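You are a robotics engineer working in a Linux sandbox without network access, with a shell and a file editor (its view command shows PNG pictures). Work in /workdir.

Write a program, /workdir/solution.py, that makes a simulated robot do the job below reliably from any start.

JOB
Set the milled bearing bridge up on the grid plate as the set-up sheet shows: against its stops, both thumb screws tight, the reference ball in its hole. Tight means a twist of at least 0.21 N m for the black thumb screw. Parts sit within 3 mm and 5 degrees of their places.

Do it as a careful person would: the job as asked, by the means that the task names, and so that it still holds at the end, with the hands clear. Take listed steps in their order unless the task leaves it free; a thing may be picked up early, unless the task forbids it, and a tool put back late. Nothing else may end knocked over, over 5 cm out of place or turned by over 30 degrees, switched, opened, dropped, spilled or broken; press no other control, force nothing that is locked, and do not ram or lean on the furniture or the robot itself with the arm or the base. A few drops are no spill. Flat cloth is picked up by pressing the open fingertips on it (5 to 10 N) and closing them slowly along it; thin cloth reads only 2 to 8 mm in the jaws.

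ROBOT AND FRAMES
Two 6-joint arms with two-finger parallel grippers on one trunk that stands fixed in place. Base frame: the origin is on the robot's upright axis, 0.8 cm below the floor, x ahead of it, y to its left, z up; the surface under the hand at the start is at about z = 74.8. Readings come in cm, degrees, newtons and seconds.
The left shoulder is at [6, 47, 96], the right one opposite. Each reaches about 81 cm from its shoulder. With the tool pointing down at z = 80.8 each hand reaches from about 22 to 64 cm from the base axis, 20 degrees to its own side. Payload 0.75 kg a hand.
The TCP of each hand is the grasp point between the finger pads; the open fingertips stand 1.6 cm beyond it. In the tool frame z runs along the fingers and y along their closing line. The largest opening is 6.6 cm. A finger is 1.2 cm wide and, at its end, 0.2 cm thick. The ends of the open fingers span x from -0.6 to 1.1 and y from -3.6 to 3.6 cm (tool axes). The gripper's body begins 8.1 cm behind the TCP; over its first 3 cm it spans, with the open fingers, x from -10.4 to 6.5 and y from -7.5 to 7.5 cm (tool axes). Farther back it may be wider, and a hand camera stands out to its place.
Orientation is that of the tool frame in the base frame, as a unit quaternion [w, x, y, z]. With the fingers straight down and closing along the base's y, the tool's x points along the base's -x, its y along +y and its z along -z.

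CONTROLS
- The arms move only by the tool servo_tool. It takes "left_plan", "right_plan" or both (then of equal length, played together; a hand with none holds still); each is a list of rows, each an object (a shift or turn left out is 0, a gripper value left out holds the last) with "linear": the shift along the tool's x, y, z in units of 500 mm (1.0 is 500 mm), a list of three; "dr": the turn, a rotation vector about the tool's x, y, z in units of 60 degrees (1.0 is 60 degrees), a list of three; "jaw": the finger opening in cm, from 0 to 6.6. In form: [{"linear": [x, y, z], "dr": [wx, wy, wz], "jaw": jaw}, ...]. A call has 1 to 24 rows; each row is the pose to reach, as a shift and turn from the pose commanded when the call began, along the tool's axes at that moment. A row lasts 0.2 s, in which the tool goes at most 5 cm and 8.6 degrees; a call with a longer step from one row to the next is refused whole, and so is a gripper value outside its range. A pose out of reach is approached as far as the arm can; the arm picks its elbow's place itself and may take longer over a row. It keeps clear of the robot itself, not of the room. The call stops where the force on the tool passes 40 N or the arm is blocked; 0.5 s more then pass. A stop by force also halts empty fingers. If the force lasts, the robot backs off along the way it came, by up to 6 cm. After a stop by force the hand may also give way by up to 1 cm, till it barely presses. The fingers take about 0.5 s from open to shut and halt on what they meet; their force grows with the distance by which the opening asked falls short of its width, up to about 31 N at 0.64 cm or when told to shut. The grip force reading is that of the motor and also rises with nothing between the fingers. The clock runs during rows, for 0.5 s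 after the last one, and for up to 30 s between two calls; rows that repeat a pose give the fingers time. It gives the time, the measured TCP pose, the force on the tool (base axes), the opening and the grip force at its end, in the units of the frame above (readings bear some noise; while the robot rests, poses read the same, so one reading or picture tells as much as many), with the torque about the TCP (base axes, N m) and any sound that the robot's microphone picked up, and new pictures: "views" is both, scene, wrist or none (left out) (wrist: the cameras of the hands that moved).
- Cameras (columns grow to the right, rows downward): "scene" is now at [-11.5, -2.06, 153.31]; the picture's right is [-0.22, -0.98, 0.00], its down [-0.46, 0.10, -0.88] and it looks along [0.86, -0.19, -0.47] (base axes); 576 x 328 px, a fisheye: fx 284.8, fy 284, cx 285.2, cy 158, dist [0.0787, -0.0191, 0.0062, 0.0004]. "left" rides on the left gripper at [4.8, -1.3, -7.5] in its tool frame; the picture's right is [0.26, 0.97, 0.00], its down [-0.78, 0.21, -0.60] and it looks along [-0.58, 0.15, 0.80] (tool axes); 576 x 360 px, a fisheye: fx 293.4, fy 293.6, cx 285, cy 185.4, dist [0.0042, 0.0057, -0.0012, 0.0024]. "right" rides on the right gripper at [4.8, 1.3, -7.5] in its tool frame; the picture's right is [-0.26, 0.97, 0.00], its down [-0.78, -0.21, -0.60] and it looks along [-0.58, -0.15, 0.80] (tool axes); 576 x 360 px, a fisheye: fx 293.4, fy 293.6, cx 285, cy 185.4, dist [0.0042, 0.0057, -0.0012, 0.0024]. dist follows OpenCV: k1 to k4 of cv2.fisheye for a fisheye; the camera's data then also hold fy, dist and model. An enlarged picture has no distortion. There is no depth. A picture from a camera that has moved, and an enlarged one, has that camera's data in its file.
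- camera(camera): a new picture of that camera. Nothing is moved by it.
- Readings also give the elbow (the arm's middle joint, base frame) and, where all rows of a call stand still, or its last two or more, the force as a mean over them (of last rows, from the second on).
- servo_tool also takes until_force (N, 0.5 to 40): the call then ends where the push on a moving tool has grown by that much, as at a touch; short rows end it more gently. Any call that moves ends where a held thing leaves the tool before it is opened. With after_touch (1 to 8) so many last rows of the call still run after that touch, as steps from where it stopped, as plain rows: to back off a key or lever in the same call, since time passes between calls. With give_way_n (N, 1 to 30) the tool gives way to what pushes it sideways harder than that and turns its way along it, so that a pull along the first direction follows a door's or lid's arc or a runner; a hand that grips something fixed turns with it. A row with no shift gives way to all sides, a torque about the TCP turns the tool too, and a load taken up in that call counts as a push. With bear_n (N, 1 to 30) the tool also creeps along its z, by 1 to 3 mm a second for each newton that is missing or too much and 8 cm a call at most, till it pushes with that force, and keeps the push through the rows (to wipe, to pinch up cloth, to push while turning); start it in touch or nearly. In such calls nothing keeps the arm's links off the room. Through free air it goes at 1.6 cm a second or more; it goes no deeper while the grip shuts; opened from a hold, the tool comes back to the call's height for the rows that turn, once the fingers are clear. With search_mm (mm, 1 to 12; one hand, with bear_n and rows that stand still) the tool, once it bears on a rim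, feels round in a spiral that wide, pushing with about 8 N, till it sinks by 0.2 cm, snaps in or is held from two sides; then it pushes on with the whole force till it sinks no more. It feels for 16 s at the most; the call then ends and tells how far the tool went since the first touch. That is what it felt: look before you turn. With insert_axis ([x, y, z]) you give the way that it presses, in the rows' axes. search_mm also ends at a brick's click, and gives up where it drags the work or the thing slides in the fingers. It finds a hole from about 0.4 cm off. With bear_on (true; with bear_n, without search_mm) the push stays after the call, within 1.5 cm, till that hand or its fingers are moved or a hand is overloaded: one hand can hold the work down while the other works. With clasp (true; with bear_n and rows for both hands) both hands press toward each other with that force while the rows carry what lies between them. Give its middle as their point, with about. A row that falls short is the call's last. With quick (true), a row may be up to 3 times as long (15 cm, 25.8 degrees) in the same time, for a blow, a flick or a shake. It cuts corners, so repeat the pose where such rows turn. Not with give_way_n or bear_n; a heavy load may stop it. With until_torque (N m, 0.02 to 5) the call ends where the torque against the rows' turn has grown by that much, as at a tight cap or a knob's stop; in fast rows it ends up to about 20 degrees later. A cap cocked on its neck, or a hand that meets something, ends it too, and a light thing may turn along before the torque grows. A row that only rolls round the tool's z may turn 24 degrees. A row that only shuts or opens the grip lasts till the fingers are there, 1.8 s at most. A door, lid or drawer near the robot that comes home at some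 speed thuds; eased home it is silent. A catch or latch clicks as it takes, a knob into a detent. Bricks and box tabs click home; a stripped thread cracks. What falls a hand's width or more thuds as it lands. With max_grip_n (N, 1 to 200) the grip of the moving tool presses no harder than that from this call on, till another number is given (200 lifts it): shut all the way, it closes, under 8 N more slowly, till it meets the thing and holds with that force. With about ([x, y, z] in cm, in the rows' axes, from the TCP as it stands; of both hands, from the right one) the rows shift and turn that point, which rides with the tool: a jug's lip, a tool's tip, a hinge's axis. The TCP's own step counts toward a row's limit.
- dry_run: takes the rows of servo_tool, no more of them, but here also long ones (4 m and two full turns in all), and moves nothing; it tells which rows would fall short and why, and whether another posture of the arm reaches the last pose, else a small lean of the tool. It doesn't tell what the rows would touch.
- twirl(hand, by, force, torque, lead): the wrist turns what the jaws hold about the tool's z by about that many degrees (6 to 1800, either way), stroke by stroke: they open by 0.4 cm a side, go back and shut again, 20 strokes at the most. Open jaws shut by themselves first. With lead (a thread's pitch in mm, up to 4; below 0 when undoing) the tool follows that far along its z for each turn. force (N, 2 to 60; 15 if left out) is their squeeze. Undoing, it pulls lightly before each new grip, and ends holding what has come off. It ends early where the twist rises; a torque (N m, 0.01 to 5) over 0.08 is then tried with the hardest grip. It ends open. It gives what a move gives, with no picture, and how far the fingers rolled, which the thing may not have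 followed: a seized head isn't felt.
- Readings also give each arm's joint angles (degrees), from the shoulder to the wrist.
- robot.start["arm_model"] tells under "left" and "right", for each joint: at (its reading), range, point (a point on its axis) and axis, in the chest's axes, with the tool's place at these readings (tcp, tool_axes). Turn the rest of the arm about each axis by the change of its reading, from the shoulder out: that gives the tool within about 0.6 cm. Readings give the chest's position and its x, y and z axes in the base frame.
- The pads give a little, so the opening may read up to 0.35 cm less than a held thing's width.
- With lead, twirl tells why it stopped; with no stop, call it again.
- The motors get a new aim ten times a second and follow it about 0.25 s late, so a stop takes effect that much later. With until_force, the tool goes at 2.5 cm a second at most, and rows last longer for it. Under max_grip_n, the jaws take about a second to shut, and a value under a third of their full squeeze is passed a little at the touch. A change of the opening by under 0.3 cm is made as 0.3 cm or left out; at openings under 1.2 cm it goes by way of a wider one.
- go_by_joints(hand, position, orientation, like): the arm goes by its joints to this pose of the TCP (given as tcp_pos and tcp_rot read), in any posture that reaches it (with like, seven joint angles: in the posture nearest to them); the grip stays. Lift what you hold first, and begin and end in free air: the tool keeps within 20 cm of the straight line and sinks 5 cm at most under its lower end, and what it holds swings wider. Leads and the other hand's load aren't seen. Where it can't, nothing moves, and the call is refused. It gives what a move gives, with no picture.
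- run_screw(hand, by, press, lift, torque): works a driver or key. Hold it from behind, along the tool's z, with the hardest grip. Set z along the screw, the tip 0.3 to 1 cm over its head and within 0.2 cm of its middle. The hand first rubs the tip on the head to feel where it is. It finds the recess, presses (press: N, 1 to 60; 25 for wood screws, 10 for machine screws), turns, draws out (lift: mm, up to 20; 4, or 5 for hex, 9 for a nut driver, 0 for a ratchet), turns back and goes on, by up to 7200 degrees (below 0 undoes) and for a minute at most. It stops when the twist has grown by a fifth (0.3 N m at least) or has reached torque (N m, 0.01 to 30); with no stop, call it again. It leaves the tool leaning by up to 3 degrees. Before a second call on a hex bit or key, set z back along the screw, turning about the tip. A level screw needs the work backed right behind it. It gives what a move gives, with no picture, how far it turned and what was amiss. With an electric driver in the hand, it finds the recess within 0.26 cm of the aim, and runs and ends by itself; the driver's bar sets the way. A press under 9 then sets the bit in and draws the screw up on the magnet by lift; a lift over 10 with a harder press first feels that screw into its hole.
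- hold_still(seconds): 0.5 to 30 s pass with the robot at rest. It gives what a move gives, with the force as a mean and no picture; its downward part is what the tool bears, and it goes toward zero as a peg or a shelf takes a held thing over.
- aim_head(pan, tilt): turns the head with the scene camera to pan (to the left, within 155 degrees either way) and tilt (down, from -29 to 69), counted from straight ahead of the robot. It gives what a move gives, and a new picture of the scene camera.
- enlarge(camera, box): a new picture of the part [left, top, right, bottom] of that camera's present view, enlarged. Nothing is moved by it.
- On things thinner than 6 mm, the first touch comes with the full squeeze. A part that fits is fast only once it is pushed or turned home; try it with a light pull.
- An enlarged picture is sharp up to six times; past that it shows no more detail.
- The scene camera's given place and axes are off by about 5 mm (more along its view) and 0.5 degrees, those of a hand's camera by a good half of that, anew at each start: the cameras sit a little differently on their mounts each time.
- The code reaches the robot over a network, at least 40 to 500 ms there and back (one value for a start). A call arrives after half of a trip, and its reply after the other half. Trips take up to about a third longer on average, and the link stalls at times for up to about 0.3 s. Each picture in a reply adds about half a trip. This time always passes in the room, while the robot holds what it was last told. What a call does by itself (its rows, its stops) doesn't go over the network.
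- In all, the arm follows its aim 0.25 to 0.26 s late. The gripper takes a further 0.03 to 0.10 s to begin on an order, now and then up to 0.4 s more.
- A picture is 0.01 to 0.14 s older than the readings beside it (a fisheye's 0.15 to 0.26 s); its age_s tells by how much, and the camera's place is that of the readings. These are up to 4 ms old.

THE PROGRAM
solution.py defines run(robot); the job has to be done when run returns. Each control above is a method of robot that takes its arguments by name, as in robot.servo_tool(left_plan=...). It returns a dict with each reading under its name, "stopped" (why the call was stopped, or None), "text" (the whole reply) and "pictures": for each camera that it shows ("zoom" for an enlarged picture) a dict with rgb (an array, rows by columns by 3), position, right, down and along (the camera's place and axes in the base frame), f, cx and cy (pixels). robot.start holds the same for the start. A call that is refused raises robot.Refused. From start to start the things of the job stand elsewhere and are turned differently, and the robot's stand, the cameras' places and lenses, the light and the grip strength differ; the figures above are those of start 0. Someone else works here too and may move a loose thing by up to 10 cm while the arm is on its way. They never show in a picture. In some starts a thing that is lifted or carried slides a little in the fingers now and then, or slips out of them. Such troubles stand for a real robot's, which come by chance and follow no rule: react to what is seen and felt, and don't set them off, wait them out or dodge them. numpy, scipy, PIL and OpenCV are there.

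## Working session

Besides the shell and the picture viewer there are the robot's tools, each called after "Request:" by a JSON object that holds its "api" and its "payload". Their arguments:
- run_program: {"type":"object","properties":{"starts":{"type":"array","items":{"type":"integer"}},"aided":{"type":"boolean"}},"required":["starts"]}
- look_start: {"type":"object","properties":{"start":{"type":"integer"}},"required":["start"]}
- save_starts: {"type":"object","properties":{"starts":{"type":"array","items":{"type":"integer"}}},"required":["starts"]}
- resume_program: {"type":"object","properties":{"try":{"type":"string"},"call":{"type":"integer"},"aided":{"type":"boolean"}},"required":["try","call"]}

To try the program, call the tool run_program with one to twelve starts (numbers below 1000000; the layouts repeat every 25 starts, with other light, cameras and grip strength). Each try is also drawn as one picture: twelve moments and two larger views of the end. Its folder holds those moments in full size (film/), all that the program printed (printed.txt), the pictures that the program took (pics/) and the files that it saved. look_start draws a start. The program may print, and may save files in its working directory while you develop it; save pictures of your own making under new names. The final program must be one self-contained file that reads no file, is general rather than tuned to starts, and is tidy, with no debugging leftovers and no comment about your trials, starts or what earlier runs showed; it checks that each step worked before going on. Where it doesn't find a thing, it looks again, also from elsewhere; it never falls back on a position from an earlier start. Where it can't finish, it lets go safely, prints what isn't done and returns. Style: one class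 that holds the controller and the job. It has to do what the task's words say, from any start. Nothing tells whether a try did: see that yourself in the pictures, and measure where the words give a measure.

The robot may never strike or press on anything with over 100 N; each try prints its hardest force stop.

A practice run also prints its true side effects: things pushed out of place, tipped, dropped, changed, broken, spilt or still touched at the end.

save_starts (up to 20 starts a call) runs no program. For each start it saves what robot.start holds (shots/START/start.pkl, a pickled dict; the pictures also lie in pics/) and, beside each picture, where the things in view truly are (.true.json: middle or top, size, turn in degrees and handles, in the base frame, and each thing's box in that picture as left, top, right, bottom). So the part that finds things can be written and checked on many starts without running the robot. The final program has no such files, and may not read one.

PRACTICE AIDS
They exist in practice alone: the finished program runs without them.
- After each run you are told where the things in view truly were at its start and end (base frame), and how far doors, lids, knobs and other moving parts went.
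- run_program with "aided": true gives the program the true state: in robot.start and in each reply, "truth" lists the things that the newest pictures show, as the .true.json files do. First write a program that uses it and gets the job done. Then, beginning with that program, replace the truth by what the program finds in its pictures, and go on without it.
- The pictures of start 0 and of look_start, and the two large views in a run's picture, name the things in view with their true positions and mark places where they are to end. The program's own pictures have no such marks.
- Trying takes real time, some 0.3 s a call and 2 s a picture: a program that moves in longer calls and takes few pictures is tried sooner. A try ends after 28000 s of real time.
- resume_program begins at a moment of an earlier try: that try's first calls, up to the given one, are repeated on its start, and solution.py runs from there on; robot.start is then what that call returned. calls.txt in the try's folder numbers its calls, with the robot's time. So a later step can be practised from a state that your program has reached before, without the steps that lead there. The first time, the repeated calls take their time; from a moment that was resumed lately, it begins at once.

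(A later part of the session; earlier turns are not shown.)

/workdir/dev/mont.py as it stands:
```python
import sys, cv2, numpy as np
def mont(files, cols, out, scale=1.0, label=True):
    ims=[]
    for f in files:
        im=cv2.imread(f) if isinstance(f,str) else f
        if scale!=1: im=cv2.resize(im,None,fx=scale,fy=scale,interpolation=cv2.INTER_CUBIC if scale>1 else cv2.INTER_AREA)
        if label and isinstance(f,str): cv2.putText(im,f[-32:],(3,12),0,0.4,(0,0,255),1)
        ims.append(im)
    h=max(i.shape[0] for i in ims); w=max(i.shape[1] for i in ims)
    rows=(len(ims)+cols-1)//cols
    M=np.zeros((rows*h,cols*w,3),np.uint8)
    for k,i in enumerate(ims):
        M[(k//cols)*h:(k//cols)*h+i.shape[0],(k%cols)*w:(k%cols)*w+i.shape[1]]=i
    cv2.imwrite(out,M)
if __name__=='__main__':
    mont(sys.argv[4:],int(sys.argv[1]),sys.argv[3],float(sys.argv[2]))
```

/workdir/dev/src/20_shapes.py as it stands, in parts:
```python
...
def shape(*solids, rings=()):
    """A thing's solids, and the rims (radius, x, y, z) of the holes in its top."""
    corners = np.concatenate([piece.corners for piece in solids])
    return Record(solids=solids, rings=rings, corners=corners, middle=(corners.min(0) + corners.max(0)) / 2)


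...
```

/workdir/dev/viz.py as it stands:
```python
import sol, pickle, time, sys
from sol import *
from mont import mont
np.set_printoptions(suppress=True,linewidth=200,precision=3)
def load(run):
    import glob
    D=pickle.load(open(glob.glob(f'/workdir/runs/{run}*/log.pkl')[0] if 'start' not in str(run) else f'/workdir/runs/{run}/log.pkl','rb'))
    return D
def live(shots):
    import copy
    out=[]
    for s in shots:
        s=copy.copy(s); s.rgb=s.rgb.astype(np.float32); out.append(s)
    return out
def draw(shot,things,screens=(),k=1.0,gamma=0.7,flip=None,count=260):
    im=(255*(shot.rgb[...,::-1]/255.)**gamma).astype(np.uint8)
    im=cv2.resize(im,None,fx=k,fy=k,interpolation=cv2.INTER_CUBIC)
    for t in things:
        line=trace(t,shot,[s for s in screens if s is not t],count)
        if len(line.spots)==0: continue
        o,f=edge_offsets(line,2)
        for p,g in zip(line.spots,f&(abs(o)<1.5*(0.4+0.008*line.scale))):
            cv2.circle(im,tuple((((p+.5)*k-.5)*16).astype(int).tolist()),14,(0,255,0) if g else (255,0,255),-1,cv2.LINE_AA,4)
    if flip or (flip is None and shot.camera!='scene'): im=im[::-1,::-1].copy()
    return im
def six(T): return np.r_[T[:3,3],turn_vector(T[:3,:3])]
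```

Request:
{"api": "run_program", "payload": {"starts": [100,103,106,107,111,115,112,118,119,113], "aided": true}}

```text
start 100: the program ran to its end; ended at 8 s after 7 calls; force stops 0; side effects: none; picture: runs/017_start100/film.png
truly, at the start (base frame, cm): blue support middle [49.9, 17.1, 76.3], turned -76.0 degrees; red stop pin middle [51.0, 13.0, 77.2], turned -76.0 degrees; blue support middle [52.0, 8.9, 76.3], turned -76.0 degrees; red stop pin middle [54.6, 18.3, 77.2], turned -76.0 degrees; blue support middle [55.6, 14.2, 76.3], turned -76.0 degrees; red stop pin middle [56.7, 10.1, 77.2], turned -76.0 degrees; reference ball middle [57.7, 6.1, 78.2], turned -76.0 degrees; milled bearing bridge middle [54.8, -47.0, 75.6], turned -102.0 degrees; yellow clamp middle [67.9, -37.6, 77.4], turned -76.0 degrees; yellow clamp middle [73.1, -36.3, 77.4], turned -76.0 degrees; black thumb screw middle [70.7, -48.6, 78.2], turned -76.0 degrees
truly, at the end (base frame, cm): blue support middle [49.9, 17.1, 76.3], turned -76.0 degrees; red stop pin middle [51.0, 13.0, 77.2], turned -76.0 degrees; blue support middle [52.0, 8.9, 76.3], turned -76.0 degrees; red stop pin middle [54.6, 18.3, 77.2], turned -76.0 degrees; blue support middle [55.6, 14.2, 76.3], turned -76.0 degrees; red stop pin middle [56.7, 10.1, 77.2], turned -76.0 degrees; reference ball middle [57.7, 6.1, 78.2], turned -76.0 degrees; milled bearing bridge middle [54.8, -47.0, 75.6], turned -102.0 degrees; yellow clamp middle [67.9, -37.6, 77.4], turned -76.0 degrees; yellow clamp middle [73.1, -36.3, 77.4], turned -76.0 degrees; black thumb screw middle [70.7, -48.6, 78.2], turned -76.0 degrees; black thumb screw middle [75.9, -47.3, 78.2], turned -76.0 degrees
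plate [ 61.61 -14.61  75.98] -75.5885624316367 calls 4

start 103: the program ran to its end; ended at 7 s after 7 calls; force stops 0; side effects: none; picture: runs/017_start103/film.png
truly, at the start (base frame, cm): blue support middle [50.7, 16.2, 76.5], turned -77.0 degrees; red stop pin middle [51.7, 12.1, 77.4], turned -77.0 degrees; blue support middle [52.7, 8.0, 76.5], turned -77.0 degrees; red stop pin middle [55.4, 17.3, 77.4], turned -77.0 degrees; blue support middle [56.4, 13.2, 76.5], turned -77.0 degrees; red stop pin middle [57.3, 9.1, 77.4], turned -77.0 degrees; reference ball middle [58.3, 5.0, 78.5], turned -77.0 degrees; milled bearing bridge middle [45.6, -36.9, 75.8], turned -94.0 degrees; yellow clamp middle [67.6, -38.9, 77.6], turned -77.0 degrees; yellow clamp middle [72.8, -37.7, 77.6], turned -77.0 degrees; black thumb screw middle [70.2, -49.9, 78.4], turned -77.0 degrees; black thumb screw middle [75.5, -48.7, 78.4], turned -77.0 degrees
truly, at the end (base frame, cm): blue support middle [50.7, 16.2, 76.5], turned -77.0 degrees; red stop pin middle [51.7, 12.1, 77.4], turned -77.0 degrees; blue support middle [52.7, 8.0, 76.5], turned -77.0 degrees; red stop pin middle [55.4, 17.3, 77.4], turned -77.0 degrees; blue support middle [56.4, 13.2, 76.5], turned -77.0 degrees; red stop pin middle [57.3, 9.1, 77.4], turned -77.0 degrees; reference ball middle [58.3, 5.0, 78.5], turned -77.0 degrees; milled bearing bridge middle [45.6, -36.9, 75.8], turned -94.0 degrees; yellow clamp middle [67.6, -38.9, 77.6], turned -77.0 degrees; yellow clamp middle [72.8, -37.7, 77.6], turned -77.0 degrees; black thumb screw middle [70.2, -49.9, 78.4], turned -77.0 degrees; black thumb screw middle [75.5, -48.7, 78.4], turned -77.0 degrees
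plate [ 62.77 -15.58  75.97] -76.58134291620064 calls 4

start 106: the program ran to its end; ended at 8 s after 7 calls; force stops 0; side effects: none; picture: runs/017_start106/film.png
truly, at the start (base frame, cm): blue support middle [46.9, 33.4, 76.1], turned -78.0 degrees; red stop pin middle [47.7, 29.2, 77.1], turned -78.0 degrees; blue support middle [48.6, 25.1, 76.1], turned -78.0 degrees; red stop pin middle [51.6, 34.3, 77.1], turned -78.0 degrees; blue support middle [52.4, 30.2, 76.1], turned -78.0 degrees; red stop pin middle [53.3, 26.1, 77.1], turned -78.0 degrees; reference ball middle [54.1, 22.0, 78.1], turned -78.0 degrees; milled bearing bridge middle [39.1, -19.6, 75.5], turned -96.0 degrees; yellow clamp middle [62.1, -22.2, 77.2], turned -78.0 degrees; yellow clamp middle [67.4, -21.1, 77.2], turned -78.0 degrees; black thumb screw middle [64.4, -33.3, 78.0], turned -78.0 degrees; black thumb screw middle [69.7, -32.2, 78.0], turned -78.0 degrees
truly, at the end (base frame, cm): blue support middle [46.9, 33.4, 76.1], turned -78.0 degrees; red stop pin middle [47.7, 29.2, 77.1], turned -78.0 degrees; blue support middle [48.6, 25.1, 76.1], turned -78.0 degrees; red stop pin middle [51.6, 34.3, 77.1], turned -78.0 degrees; blue support middle [52.4, 30.2, 76.1], turned -78.0 degrees; red stop pin middle [53.3, 26.1, 77.1], turned -78.0 degrees; reference ball middle [54.1, 22.0, 78.1], turned -78.0 degrees; milled bearing bridge middle [39.1, -19.6, 75.5], turned -96.0 degrees; yellow clamp middle [62.1, -22.2, 77.2], turned -78.0 degrees; yellow clamp middle [67.4, -21.1, 77.2], turned -78.0 degrees; black thumb screw middle [64.4, -33.3, 78.0], turned -78.0 degrees; black thumb screw middle [69.7, -32.2, 78.0], turned -78.0 degrees
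plate [56.47  1.25 76.67] -78.57956878846554 calls 4

start 107: the program ran to its end; ended at 10 s after 7 calls; force stops 0; side effects: none; picture: runs/017_start107/film.png
truly, at the start (base frame, cm): blue support middle [51.3, 28.3, 76.5], turned -87.0 degrees; red stop pin middle [51.6, 24.1, 77.4], turned -87.0 degrees; blue support middle [51.8, 19.9, 76.5], turned -87.0 degrees; red stop pin middle [56.1, 28.6, 77.4], turned -87.0 degrees; blue support middle [56.4, 24.4, 76.5], turned -87.0 degrees; red stop pin middle [56.6, 20.2, 77.4], turned -87.0 degrees; reference ball middle [56.9, 16.0, 78.4], turned -87.0 degrees; milled bearing bridge middle [45.7, -32.8, 75.8], turned -71.0 degrees; yellow clamp middle [58.4, -28.8, 77.6], turned -87.0 degrees; yellow clamp middle [63.7, -28.5, 77.6], turned -87.0 degrees; black thumb screw middle [59.0, -40.2, 78.4], turned -87.0 degrees; black thumb screw middle [64.4, -39.9, 78.4], turned -87.0 degrees
truly, at the end (base frame, cm): blue support middle [51.3, 28.3, 76.5], turned -87.0 degrees; red stop pin middle [51.6, 24.1, 77.4], turned -87.0 degrees; blue support middle [51.8, 19.9, 76.5], turned -87.0 degrees; red stop pin middle [56.1, 28.6, 77.4], turned -87.0 degrees; blue support middle [56.4, 24.4, 76.5], turned -87.0 degrees; red stop pin middle [56.6, 20.2, 77.4], turned -87.0 degrees; reference ball middle [56.9, 16.0, 78.4], turned -87.0 degrees; milled bearing bridge middle [45.7, -32.8, 75.8], turned -71.0 degrees; yellow clamp middle [58.4, -28.8, 77.6], turned -87.0 degrees; yellow clamp middle [63.7, -28.5, 77.6], turned -87.0 degrees; black thumb screw middle [59.0, -40.2, 78.4], turned -87.0 degrees; black thumb screw middle [64.4, -39.9, 78.4], turned -87.0 degrees
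plate [57.62 -6.03 74.65] -86.88894428712429 calls 4

start 111: the program ran to its end; ended at 13 s after 8 calls; force stops 0; side effects: none; picture: runs/017_start111/film.png
truly, at the start (base frame, cm): blue support middle [52.9, 33.8, 76.3], turned -89.0 degrees; red stop pin middle [52.9, 29.6, 77.3], turned -89.0 degrees; blue support middle [53.0, 25.4, 76.3], turned -89.0 degrees; red stop pin middle [57.7, 33.9, 77.3], turned -89.0 degrees; blue support middle [57.7, 29.7, 76.3], turned -89.0 degrees; red stop pin middle [57.8, 25.5, 77.3], turned -89.0 degrees; reference ball middle [57.8, 21.3, 78.3], turned -89.0 degrees; milled bearing bridge middle [37.4, -16.0, 75.7], turned -113.0 degrees; yellow clamp middle [57.2, -23.6, 77.4], turned -89.0 degrees; yellow clamp middle [62.6, -23.5, 77.4], turned -89.0 degrees; black thumb screw middle [57.3, -34.9, 78.2], turned -89.0 degrees; black thumb screw middle [62.7, -34.9, 78.2], turned -89.0 degrees
truly, at the end (base frame, cm): blue support middle [52.9, 33.8, 76.3], turned -89.0 degrees; red stop pin middle [52.9, 29.6, 77.3], turned -89.0 degrees; blue support middle [53.0, 25.4, 76.3], turned -89.0 degrees; red stop pin middle [57.7, 33.9, 77.3], turned -89.0 degrees; blue support middle [57.7, 29.7, 76.3], turned -89.0 degrees; red stop pin middle [57.8, 25.5, 77.3], turned -89.0 degrees; reference ball middle [57.8, 21.3, 78.3], turned -89.0 degrees; milled bearing bridge middle [37.4, -16.0, 75.7], turned -113.0 degrees; yellow clamp middle [57.2, -23.6, 77.4], turned -89.0 degrees; yellow clamp middle [62.6, -23.5, 77.4], turned -89.0 degrees; black thumb screw middle [57.3, -34.9, 78.2], turned -89.0 degrees; black thumb screw middle [62.7, -34.9, 78.2], turned -89.0 degrees
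plate [57.01  0.2  76.73] -89.51272926104778 calls 5

start 115: the program ran to its end; ended at 10 s after 7 calls; force stops 0; side effects: none; picture: runs/017_start115/film.png
truly, at the start (base frame, cm): blue support middle [58.8, 10.4, 75.6], turned -103.0 degrees; red stop pin middle [57.9, 6.3, 76.5], turned -103.0 degrees; blue support middle [56.9, 2.2, 75.6], turned -103.0 degrees; red stop pin middle [63.5, 9.3, 76.5], turned -103.0 degrees; blue support middle [62.5, 5.2, 75.6], turned -103.0 degrees; red stop pin middle [61.6, 1.1, 76.5], turned -103.0 degrees; reference ball middle [60.7, -3.0, 77.5], turned -103.0 degrees; milled bearing bridge middle [33.7, -34.0, 74.9], turned -129.0 degrees; yellow clamp middle [49.7, -46.5, 76.6], turned -103.0 degrees; yellow clamp middle [55.0, -47.7, 76.6], turned -103.0 degrees; black thumb screw middle [47.2, -57.5, 77.4], turned -103.0 degrees; black thumb screw middle [52.5, -58.7, 77.4], turned -103.0 degrees
truly, at the end (base frame, cm): blue support middle [58.8, 10.4, 75.6], turned -103.0 degrees; red stop pin middle [57.9, 6.3, 76.5], turned -103.0 degrees; blue support middle [56.9, 2.2, 75.6], turned -103.0 degrees; blue support middle [62.5, 5.2, 75.6], turned -103.0 degrees; red stop pin middle [61.6, 1.1, 76.5], turned -103.0 degrees; reference ball middle [60.7, -3.0, 77.5], turned -103.0 degrees; milled bearing bridge middle [33.7, -34.0, 74.9], turned -129.0 degrees; yellow clamp middle [49.7, -46.5, 76.6], turned -103.0 degrees; yellow clamp middle [55.0, -47.7, 76.6], turned -103.0 degrees; black thumb screw middle [47.2, -57.5, 77.4], turned -103.0 degrees; black thumb screw middle [52.5, -58.7, 77.4], turned -103.0 degrees
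plate [ 54.87 -22.74  74.95] -102.10705718734195 calls 4

start 112: the program ran to its end; ended at 9 s after 8 calls; force stops 0; side effects: none; picture: runs/017_start112/film.png
truly, at the start (base frame, cm): blue support middle [58.5, -12.9, 75.6], turned -126.0 degrees; red stop pin middle [56.1, -16.3, 76.6], turned -126.0 degrees; blue support middle [53.6, -19.7, 75.6], turned -126.0 degrees; red stop pin middle [62.4, -15.7, 76.6], turned -126.0 degrees; blue support middle [60.0, -19.1, 75.6], turned -126.0 degrees; reference ball middle [55.0, -25.9, 77.6], turned -126.0 degrees; milled bearing bridge middle [21.1, -56.7, 75.0], turned -123.0 degrees; yellow clamp middle [27.8, -61.6, 76.7], turned -126.0 degrees; yellow clamp middle [32.2, -64.8, 76.7], turned -126.0 degrees; black thumb screw middle [21.2, -70.8, 77.5], turned -126.0 degrees; black thumb screw middle [25.5, -74.0, 77.5], turned -126.0 degrees; leaflet middle [52.3, -77.3, 86.7], turned -129.0 degrees
truly, at the end (base frame, cm): blue support middle [58.5, -12.9, 75.6], turned -126.0 degrees; red stop pin middle [56.1, -16.3, 76.6], turned -126.0 degrees; blue support middle [53.6, -19.7, 75.6], turned -126.0 degrees; red stop pin middle [62.4, -15.7, 76.6], turned -126.0 degrees; blue support middle [60.0, -19.1, 75.6], turned -126.0 degrees; reference ball middle [55.0, -25.9, 77.6], turned -126.0 degrees; milled bearing bridge middle [21.1, -56.7, 75.0], turned -123.0 degrees; yellow clamp middle [27.8, -61.6, 76.7], turned -126.0 degrees; yellow clamp middle [32.2, -64.8, 76.7], turned -126.0 degrees; black thumb screw middle [21.2, -70.8, 77.5], turned -126.0 degrees; black thumb screw middle [25.5, -74.0, 77.5], turned -126.0 degrees; leaflet middle [52.3, -77.3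, 86.7], turned -129.0 degrees
plate [ 41.23 -42.07  76.32] -125.87883161785203 calls 5

start 118: the program ran to its end; ended at 7 s after 8 calls; force stops 0; side effects: none; picture: runs/017_start118/film.png
truly, at the start (base frame, cm): blue support middle [51.7, 30.0, 77.2], turned -82.0 degrees; red stop pin middle [52.3, 25.9, 78.1], turned -82.0 degrees; blue support middle [52.8, 21.7, 77.2], turned -82.0 degrees; red stop pin middle [56.4, 30.7, 78.1], turned -82.0 degrees; blue support middle [57.0, 26.5, 77.2], turned -82.0 degrees; red stop pin middle [57.6, 22.3, 78.1], turned -82.0 degrees; reference ball middle [58.1, 18.2, 79.1], turned -82.0 degrees; milled bearing bridge middle [49.4, -27.0, 76.5], turned -39.0 degrees; yellow clamp middle [63.0, -26.4, 78.2], turned -82.0 degrees; yellow clamp middle [68.3, -25.7, 78.2], turned -82.0 degrees; black thumb screw middle [64.5, -37.7, 79.0], turned -82.0 degrees; black thumb screw middle [69.9, -37.0, 79.0], turned -82.0 degrees
truly, at the end (base frame, cm): blue support middle [51.7, 30.0, 77.2], turned -82.0 degrees; red stop pin middle [52.3, 25.9, 78.1], turned -82.0 degrees; blue support middle [52.8, 21.7, 77.2], turned -82.0 degrees; red stop pin middle [56.4, 30.7, 78.1], turned -82.0 degrees; blue support middle [57.0, 26.5, 77.2], turned -82.0 degrees; red stop pin middle [57.6, 22.3, 78.1], turned -82.0 degrees; reference ball middle [58.1, 18.2, 79.1], turned -82.0 degrees; milled bearing bridge middle [49.4, -27.0, 76.5], turned -39.0 degrees; yellow clamp middle [63.0, -26.4, 78.2], turned -82.0 degrees; yellow clamp middle [68.3, -25.7, 78.2], turned -82.0 degrees; black thumb screw middle [64.5, -37.7, 79.0], turned -82.0 degrees; black thumb screw middle [69.9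, -37.0, 79.0], turned -82.0 degrees
plate [60.06 -2.29 77.2 ] -82.35455072345493 calls 5

start 119: the program ran to its end; ended at 10 s after 8 calls; force stops 0; side effects: none; picture: runs/017_start119/film.png
truly, at the start (base frame, cm): blue support middle [50.6, 27.5, 76.4], turned -85.0 degrees; red stop pin middle [51.0, 23.4, 77.3], turned -85.0 degrees; blue support middle [51.3, 19.2, 76.4], turned -85.0 degrees; red stop pin middle [55.4, 27.9, 77.3], turned -85.0 degrees; blue support middle [55.8, 23.8, 76.4], turned -85.0 degrees; red stop pin middle [56.1, 19.6, 77.3], turned -85.0 degrees; reference ball middle [56.5, 15.4, 78.3], turned -85.0 degrees; milled bearing bridge middle [49.5, -38.0, 75.7], turned -60.0 degrees; yellow clamp middle [59.1, -29.4, 77.4], turned -85.0 degrees; yellow clamp middle [64.5, -29.0, 77.4], turned -85.0 degrees; black thumb screw middle [60.1, -40.7, 78.2], turned -85.0 degrees; black thumb screw middle [65.4, -40.3, 78.2], turned -85.0 degrees
truly, at the end (base frame, cm): blue support middle [50.6, 27.5, 76.4], turned -85.0 degrees; red stop pin middle [51.0, 23.4, 77.3], turned -85.0 degrees; blue support middle [51.3, 19.2, 76.4], turned -85.0 degrees; red stop pin middle [55.4, 27.9, 77.3], turned -85.0 degrees; blue support middle [55.8, 23.8, 76.4], turned -85.0 degrees; red stop pin middle [56.1, 19.6, 77.3], turned -85.0 degrees; reference ball middle [56.5, 15.4, 78.3], turned -85.0 degrees; milled bearing bridge middle [49.5, -38.0, 75.7], turned -60.0 degrees; yellow clamp middle [59.1, -29.4, 77.4], turned -85.0 degrees; yellow clamp middle [64.5, -29.0, 77.4], turned -85.0 degrees; black thumb screw middle [60.1, -40.7, 78.2], turned -85.0 degrees; black thumb screw middle [65.4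, -40.3, 78.2], turned -85.0 degrees
plate [56.83 -4.9  75.39] -85.4036344589559 calls 5

start 113: the program ran to its end; ended at 8 s after 7 calls; force stops 0; side effects: none; picture: runs/017_start113/film.png
truly, at the start (base frame, cm): blue support middle [49.6, 31.2, 76.2], turned -83.0 degrees; red stop pin middle [50.1, 27.1, 77.1], turned -83.0 degrees; blue support middle [50.6, 22.9, 76.2], turned -83.0 degrees; red stop pin middle [54.4, 31.8, 77.1], turned -83.0 degrees; blue support middle [54.9, 27.7, 76.2], turned -83.0 degrees; red stop pin middle [55.4, 23.5, 77.1], turned -83.0 degrees; reference ball middle [55.9, 19.3, 78.1], turned -83.0 degrees; milled bearing bridge middle [36.4, -18.8, 75.5], turned -45.0 degrees; yellow clamp middle [60.3, -25.3, 77.3], turned -83.0 degrees; yellow clamp middle [65.6, -24.7, 77.3], turned -83.0 degrees; black thumb screw middle [61.7, -36.6, 78.1], turned -83.0 degrees; black thumb screw middle [67.0, -35.9, 78.1], turned -83.0 degrees
truly, at the end (base frame, cm): blue support middle [49.6, 31.2, 76.2], turned -83.0 degrees; red stop pin middle [50.1, 27.1, 77.1], turned -83.0 degrees; blue support middle [50.6, 22.9, 76.2], turned -83.0 degrees; red stop pin middle [54.4, 31.8, 77.1], turned -83.0 degrees; blue support middle [54.9, 27.7, 76.2], turned -83.0 degrees; red stop pin middle [55.4, 23.5, 77.1], turned -83.0 degrees; reference ball middle [55.9, 19.3, 78.1], turned -83.0 degrees; milled bearing bridge middle [36.4, -18.8, 75.5], turned -45.0 degrees; yellow clamp middle [60.3, -25.3, 77.3], turned -83.0 degrees; yellow clamp middle [65.6, -24.7, 77.3], turned -83.0 degrees; black thumb screw middle [61.7, -36.6, 78.1], turned -83.0 degrees; black thumb screw middle [67.0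, -35.9, 78.1], turned -83.0 degrees
plate [57.78 -1.94 75.46] -82.9421782974763 calls 4
```

```bash
cd /workdir && cat > dev/an10.py <<'EOF'
from viz import *
ims=[]
for n in (100,106,111,112,115,118):
    S=live(load(f'017_start{n}')['keep'][0]['shots'])
    ims+=[draw(S[0],[],k=0.8,gamma=1)]+[draw(s,[],k=0.5,gamma=1) for s in S[1:]]
rows=[np.hstack([cv2.copyMakeBorder(i,0,288-i.shape[0],0,0,0) for i in ims[k:k+4]]) for k in range(0,len(ims),4)]
cv2.imwrite('/tmp/m.png',np.vstack(rows))
EOF
python3 dev/an10.py
```

```text
(no output)
```

View /tmp/m.png

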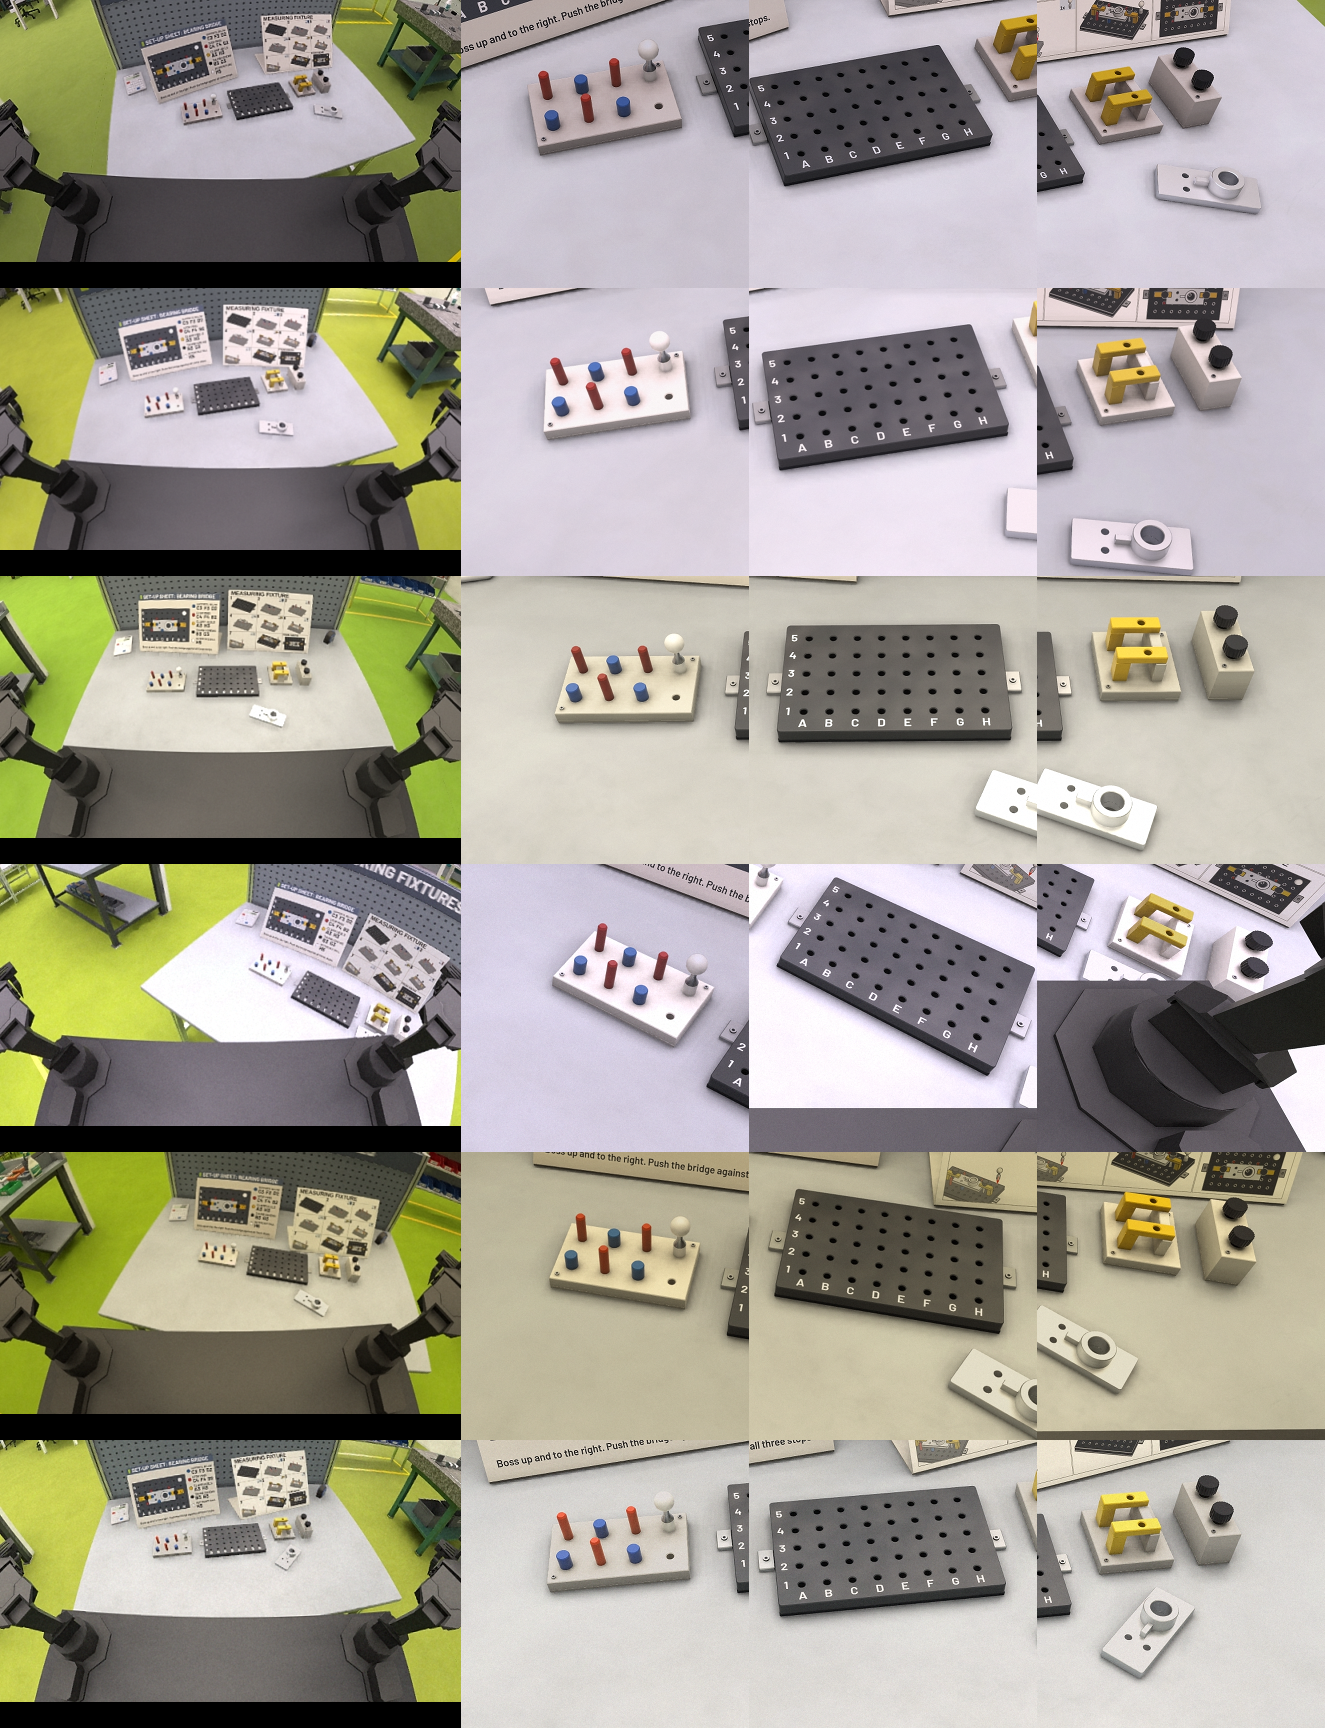

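Request:
{"api": "save_starts", "payload": {"starts": [25,26,27,28,29,30,31,32,33,34,35,36,37,38,39,40,41,42,43,44]}}

```text
shots/25: start.pkl, pics/000_scene.true.json, pics/000_right.true.json, pics/000_left.true.json
shots/26: start.pkl, pics/000_scene.true.json, pics/000_right.true.json, pics/000_left.true.json
shots/27: start.pkl, pics/000_scene.true.json, pics/000_right.true.json, pics/000_left.true.json
shots/28: start.pkl, pics/000_scene.true.json, pics/000_right.true.json, pics/000_left.true.json
shots/29: start.pkl, pics/000_scene.true.json, pics/000_right.true.json, pics/000_left.true.json
shots/30: start.pkl, pics/000_scene.true.json, pics/000_right.true.json, pics/000_left.true.json
shots/31: start.pkl, pics/000_scene.true.json, pics/000_right.true.json, pics/000_left.true.json
shots/32: start.pkl, pics/000_scene.true.json, pics/000_right.true.json, pics/000_left.true.json
shots/33: start.pkl, pics/000_scene.true.json, pics/000_right.true.json, pics/000_left.true.json
shots/34: start.pkl, pics/000_scene.true.json, pics/000_right.true.json, pics/000_left.true.json
shots/35: start.pkl, pics/000_scene.true.json, pics/000_right.true.json, pics/000_left.true.json
shots/36: start.pkl, pics/000_scene.true.json, pics/000_right.true.json, pics/000_left.true.json
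shots/37: start.pkl, pics/000_scene.true.json, pics/000_right.true.json, pics/000_left.true.json
shots/38: start.pkl, pics/000_scene.true.json, pics/000_right.true.json, pics/000_left.true.json
shots/39: start.pkl, pics/000_scene.true.json, pics/000_right.true.json, pics/000_left.true.json
shots/40: start.pkl, pics/000_scene.true.json, pics/000_right.true.json, pics/000_left.true.json
shots/41: start.pkl, pics/000_scene.true.json, pics/000_right.true.json, pics/000_left.true.json
shots/42: start.pkl, pics/000_scene.true.json, pics/000_right.true.json, pics/000_left.true.json
shots/43: start.pkl, pics/000_scene.true.json, pics/000_right.true.json, pics/000_left.true.json
shots/44: start.pkl, pics/000_scene.true.json, pics/000_right.true.json, pics/000_left.true.json
```

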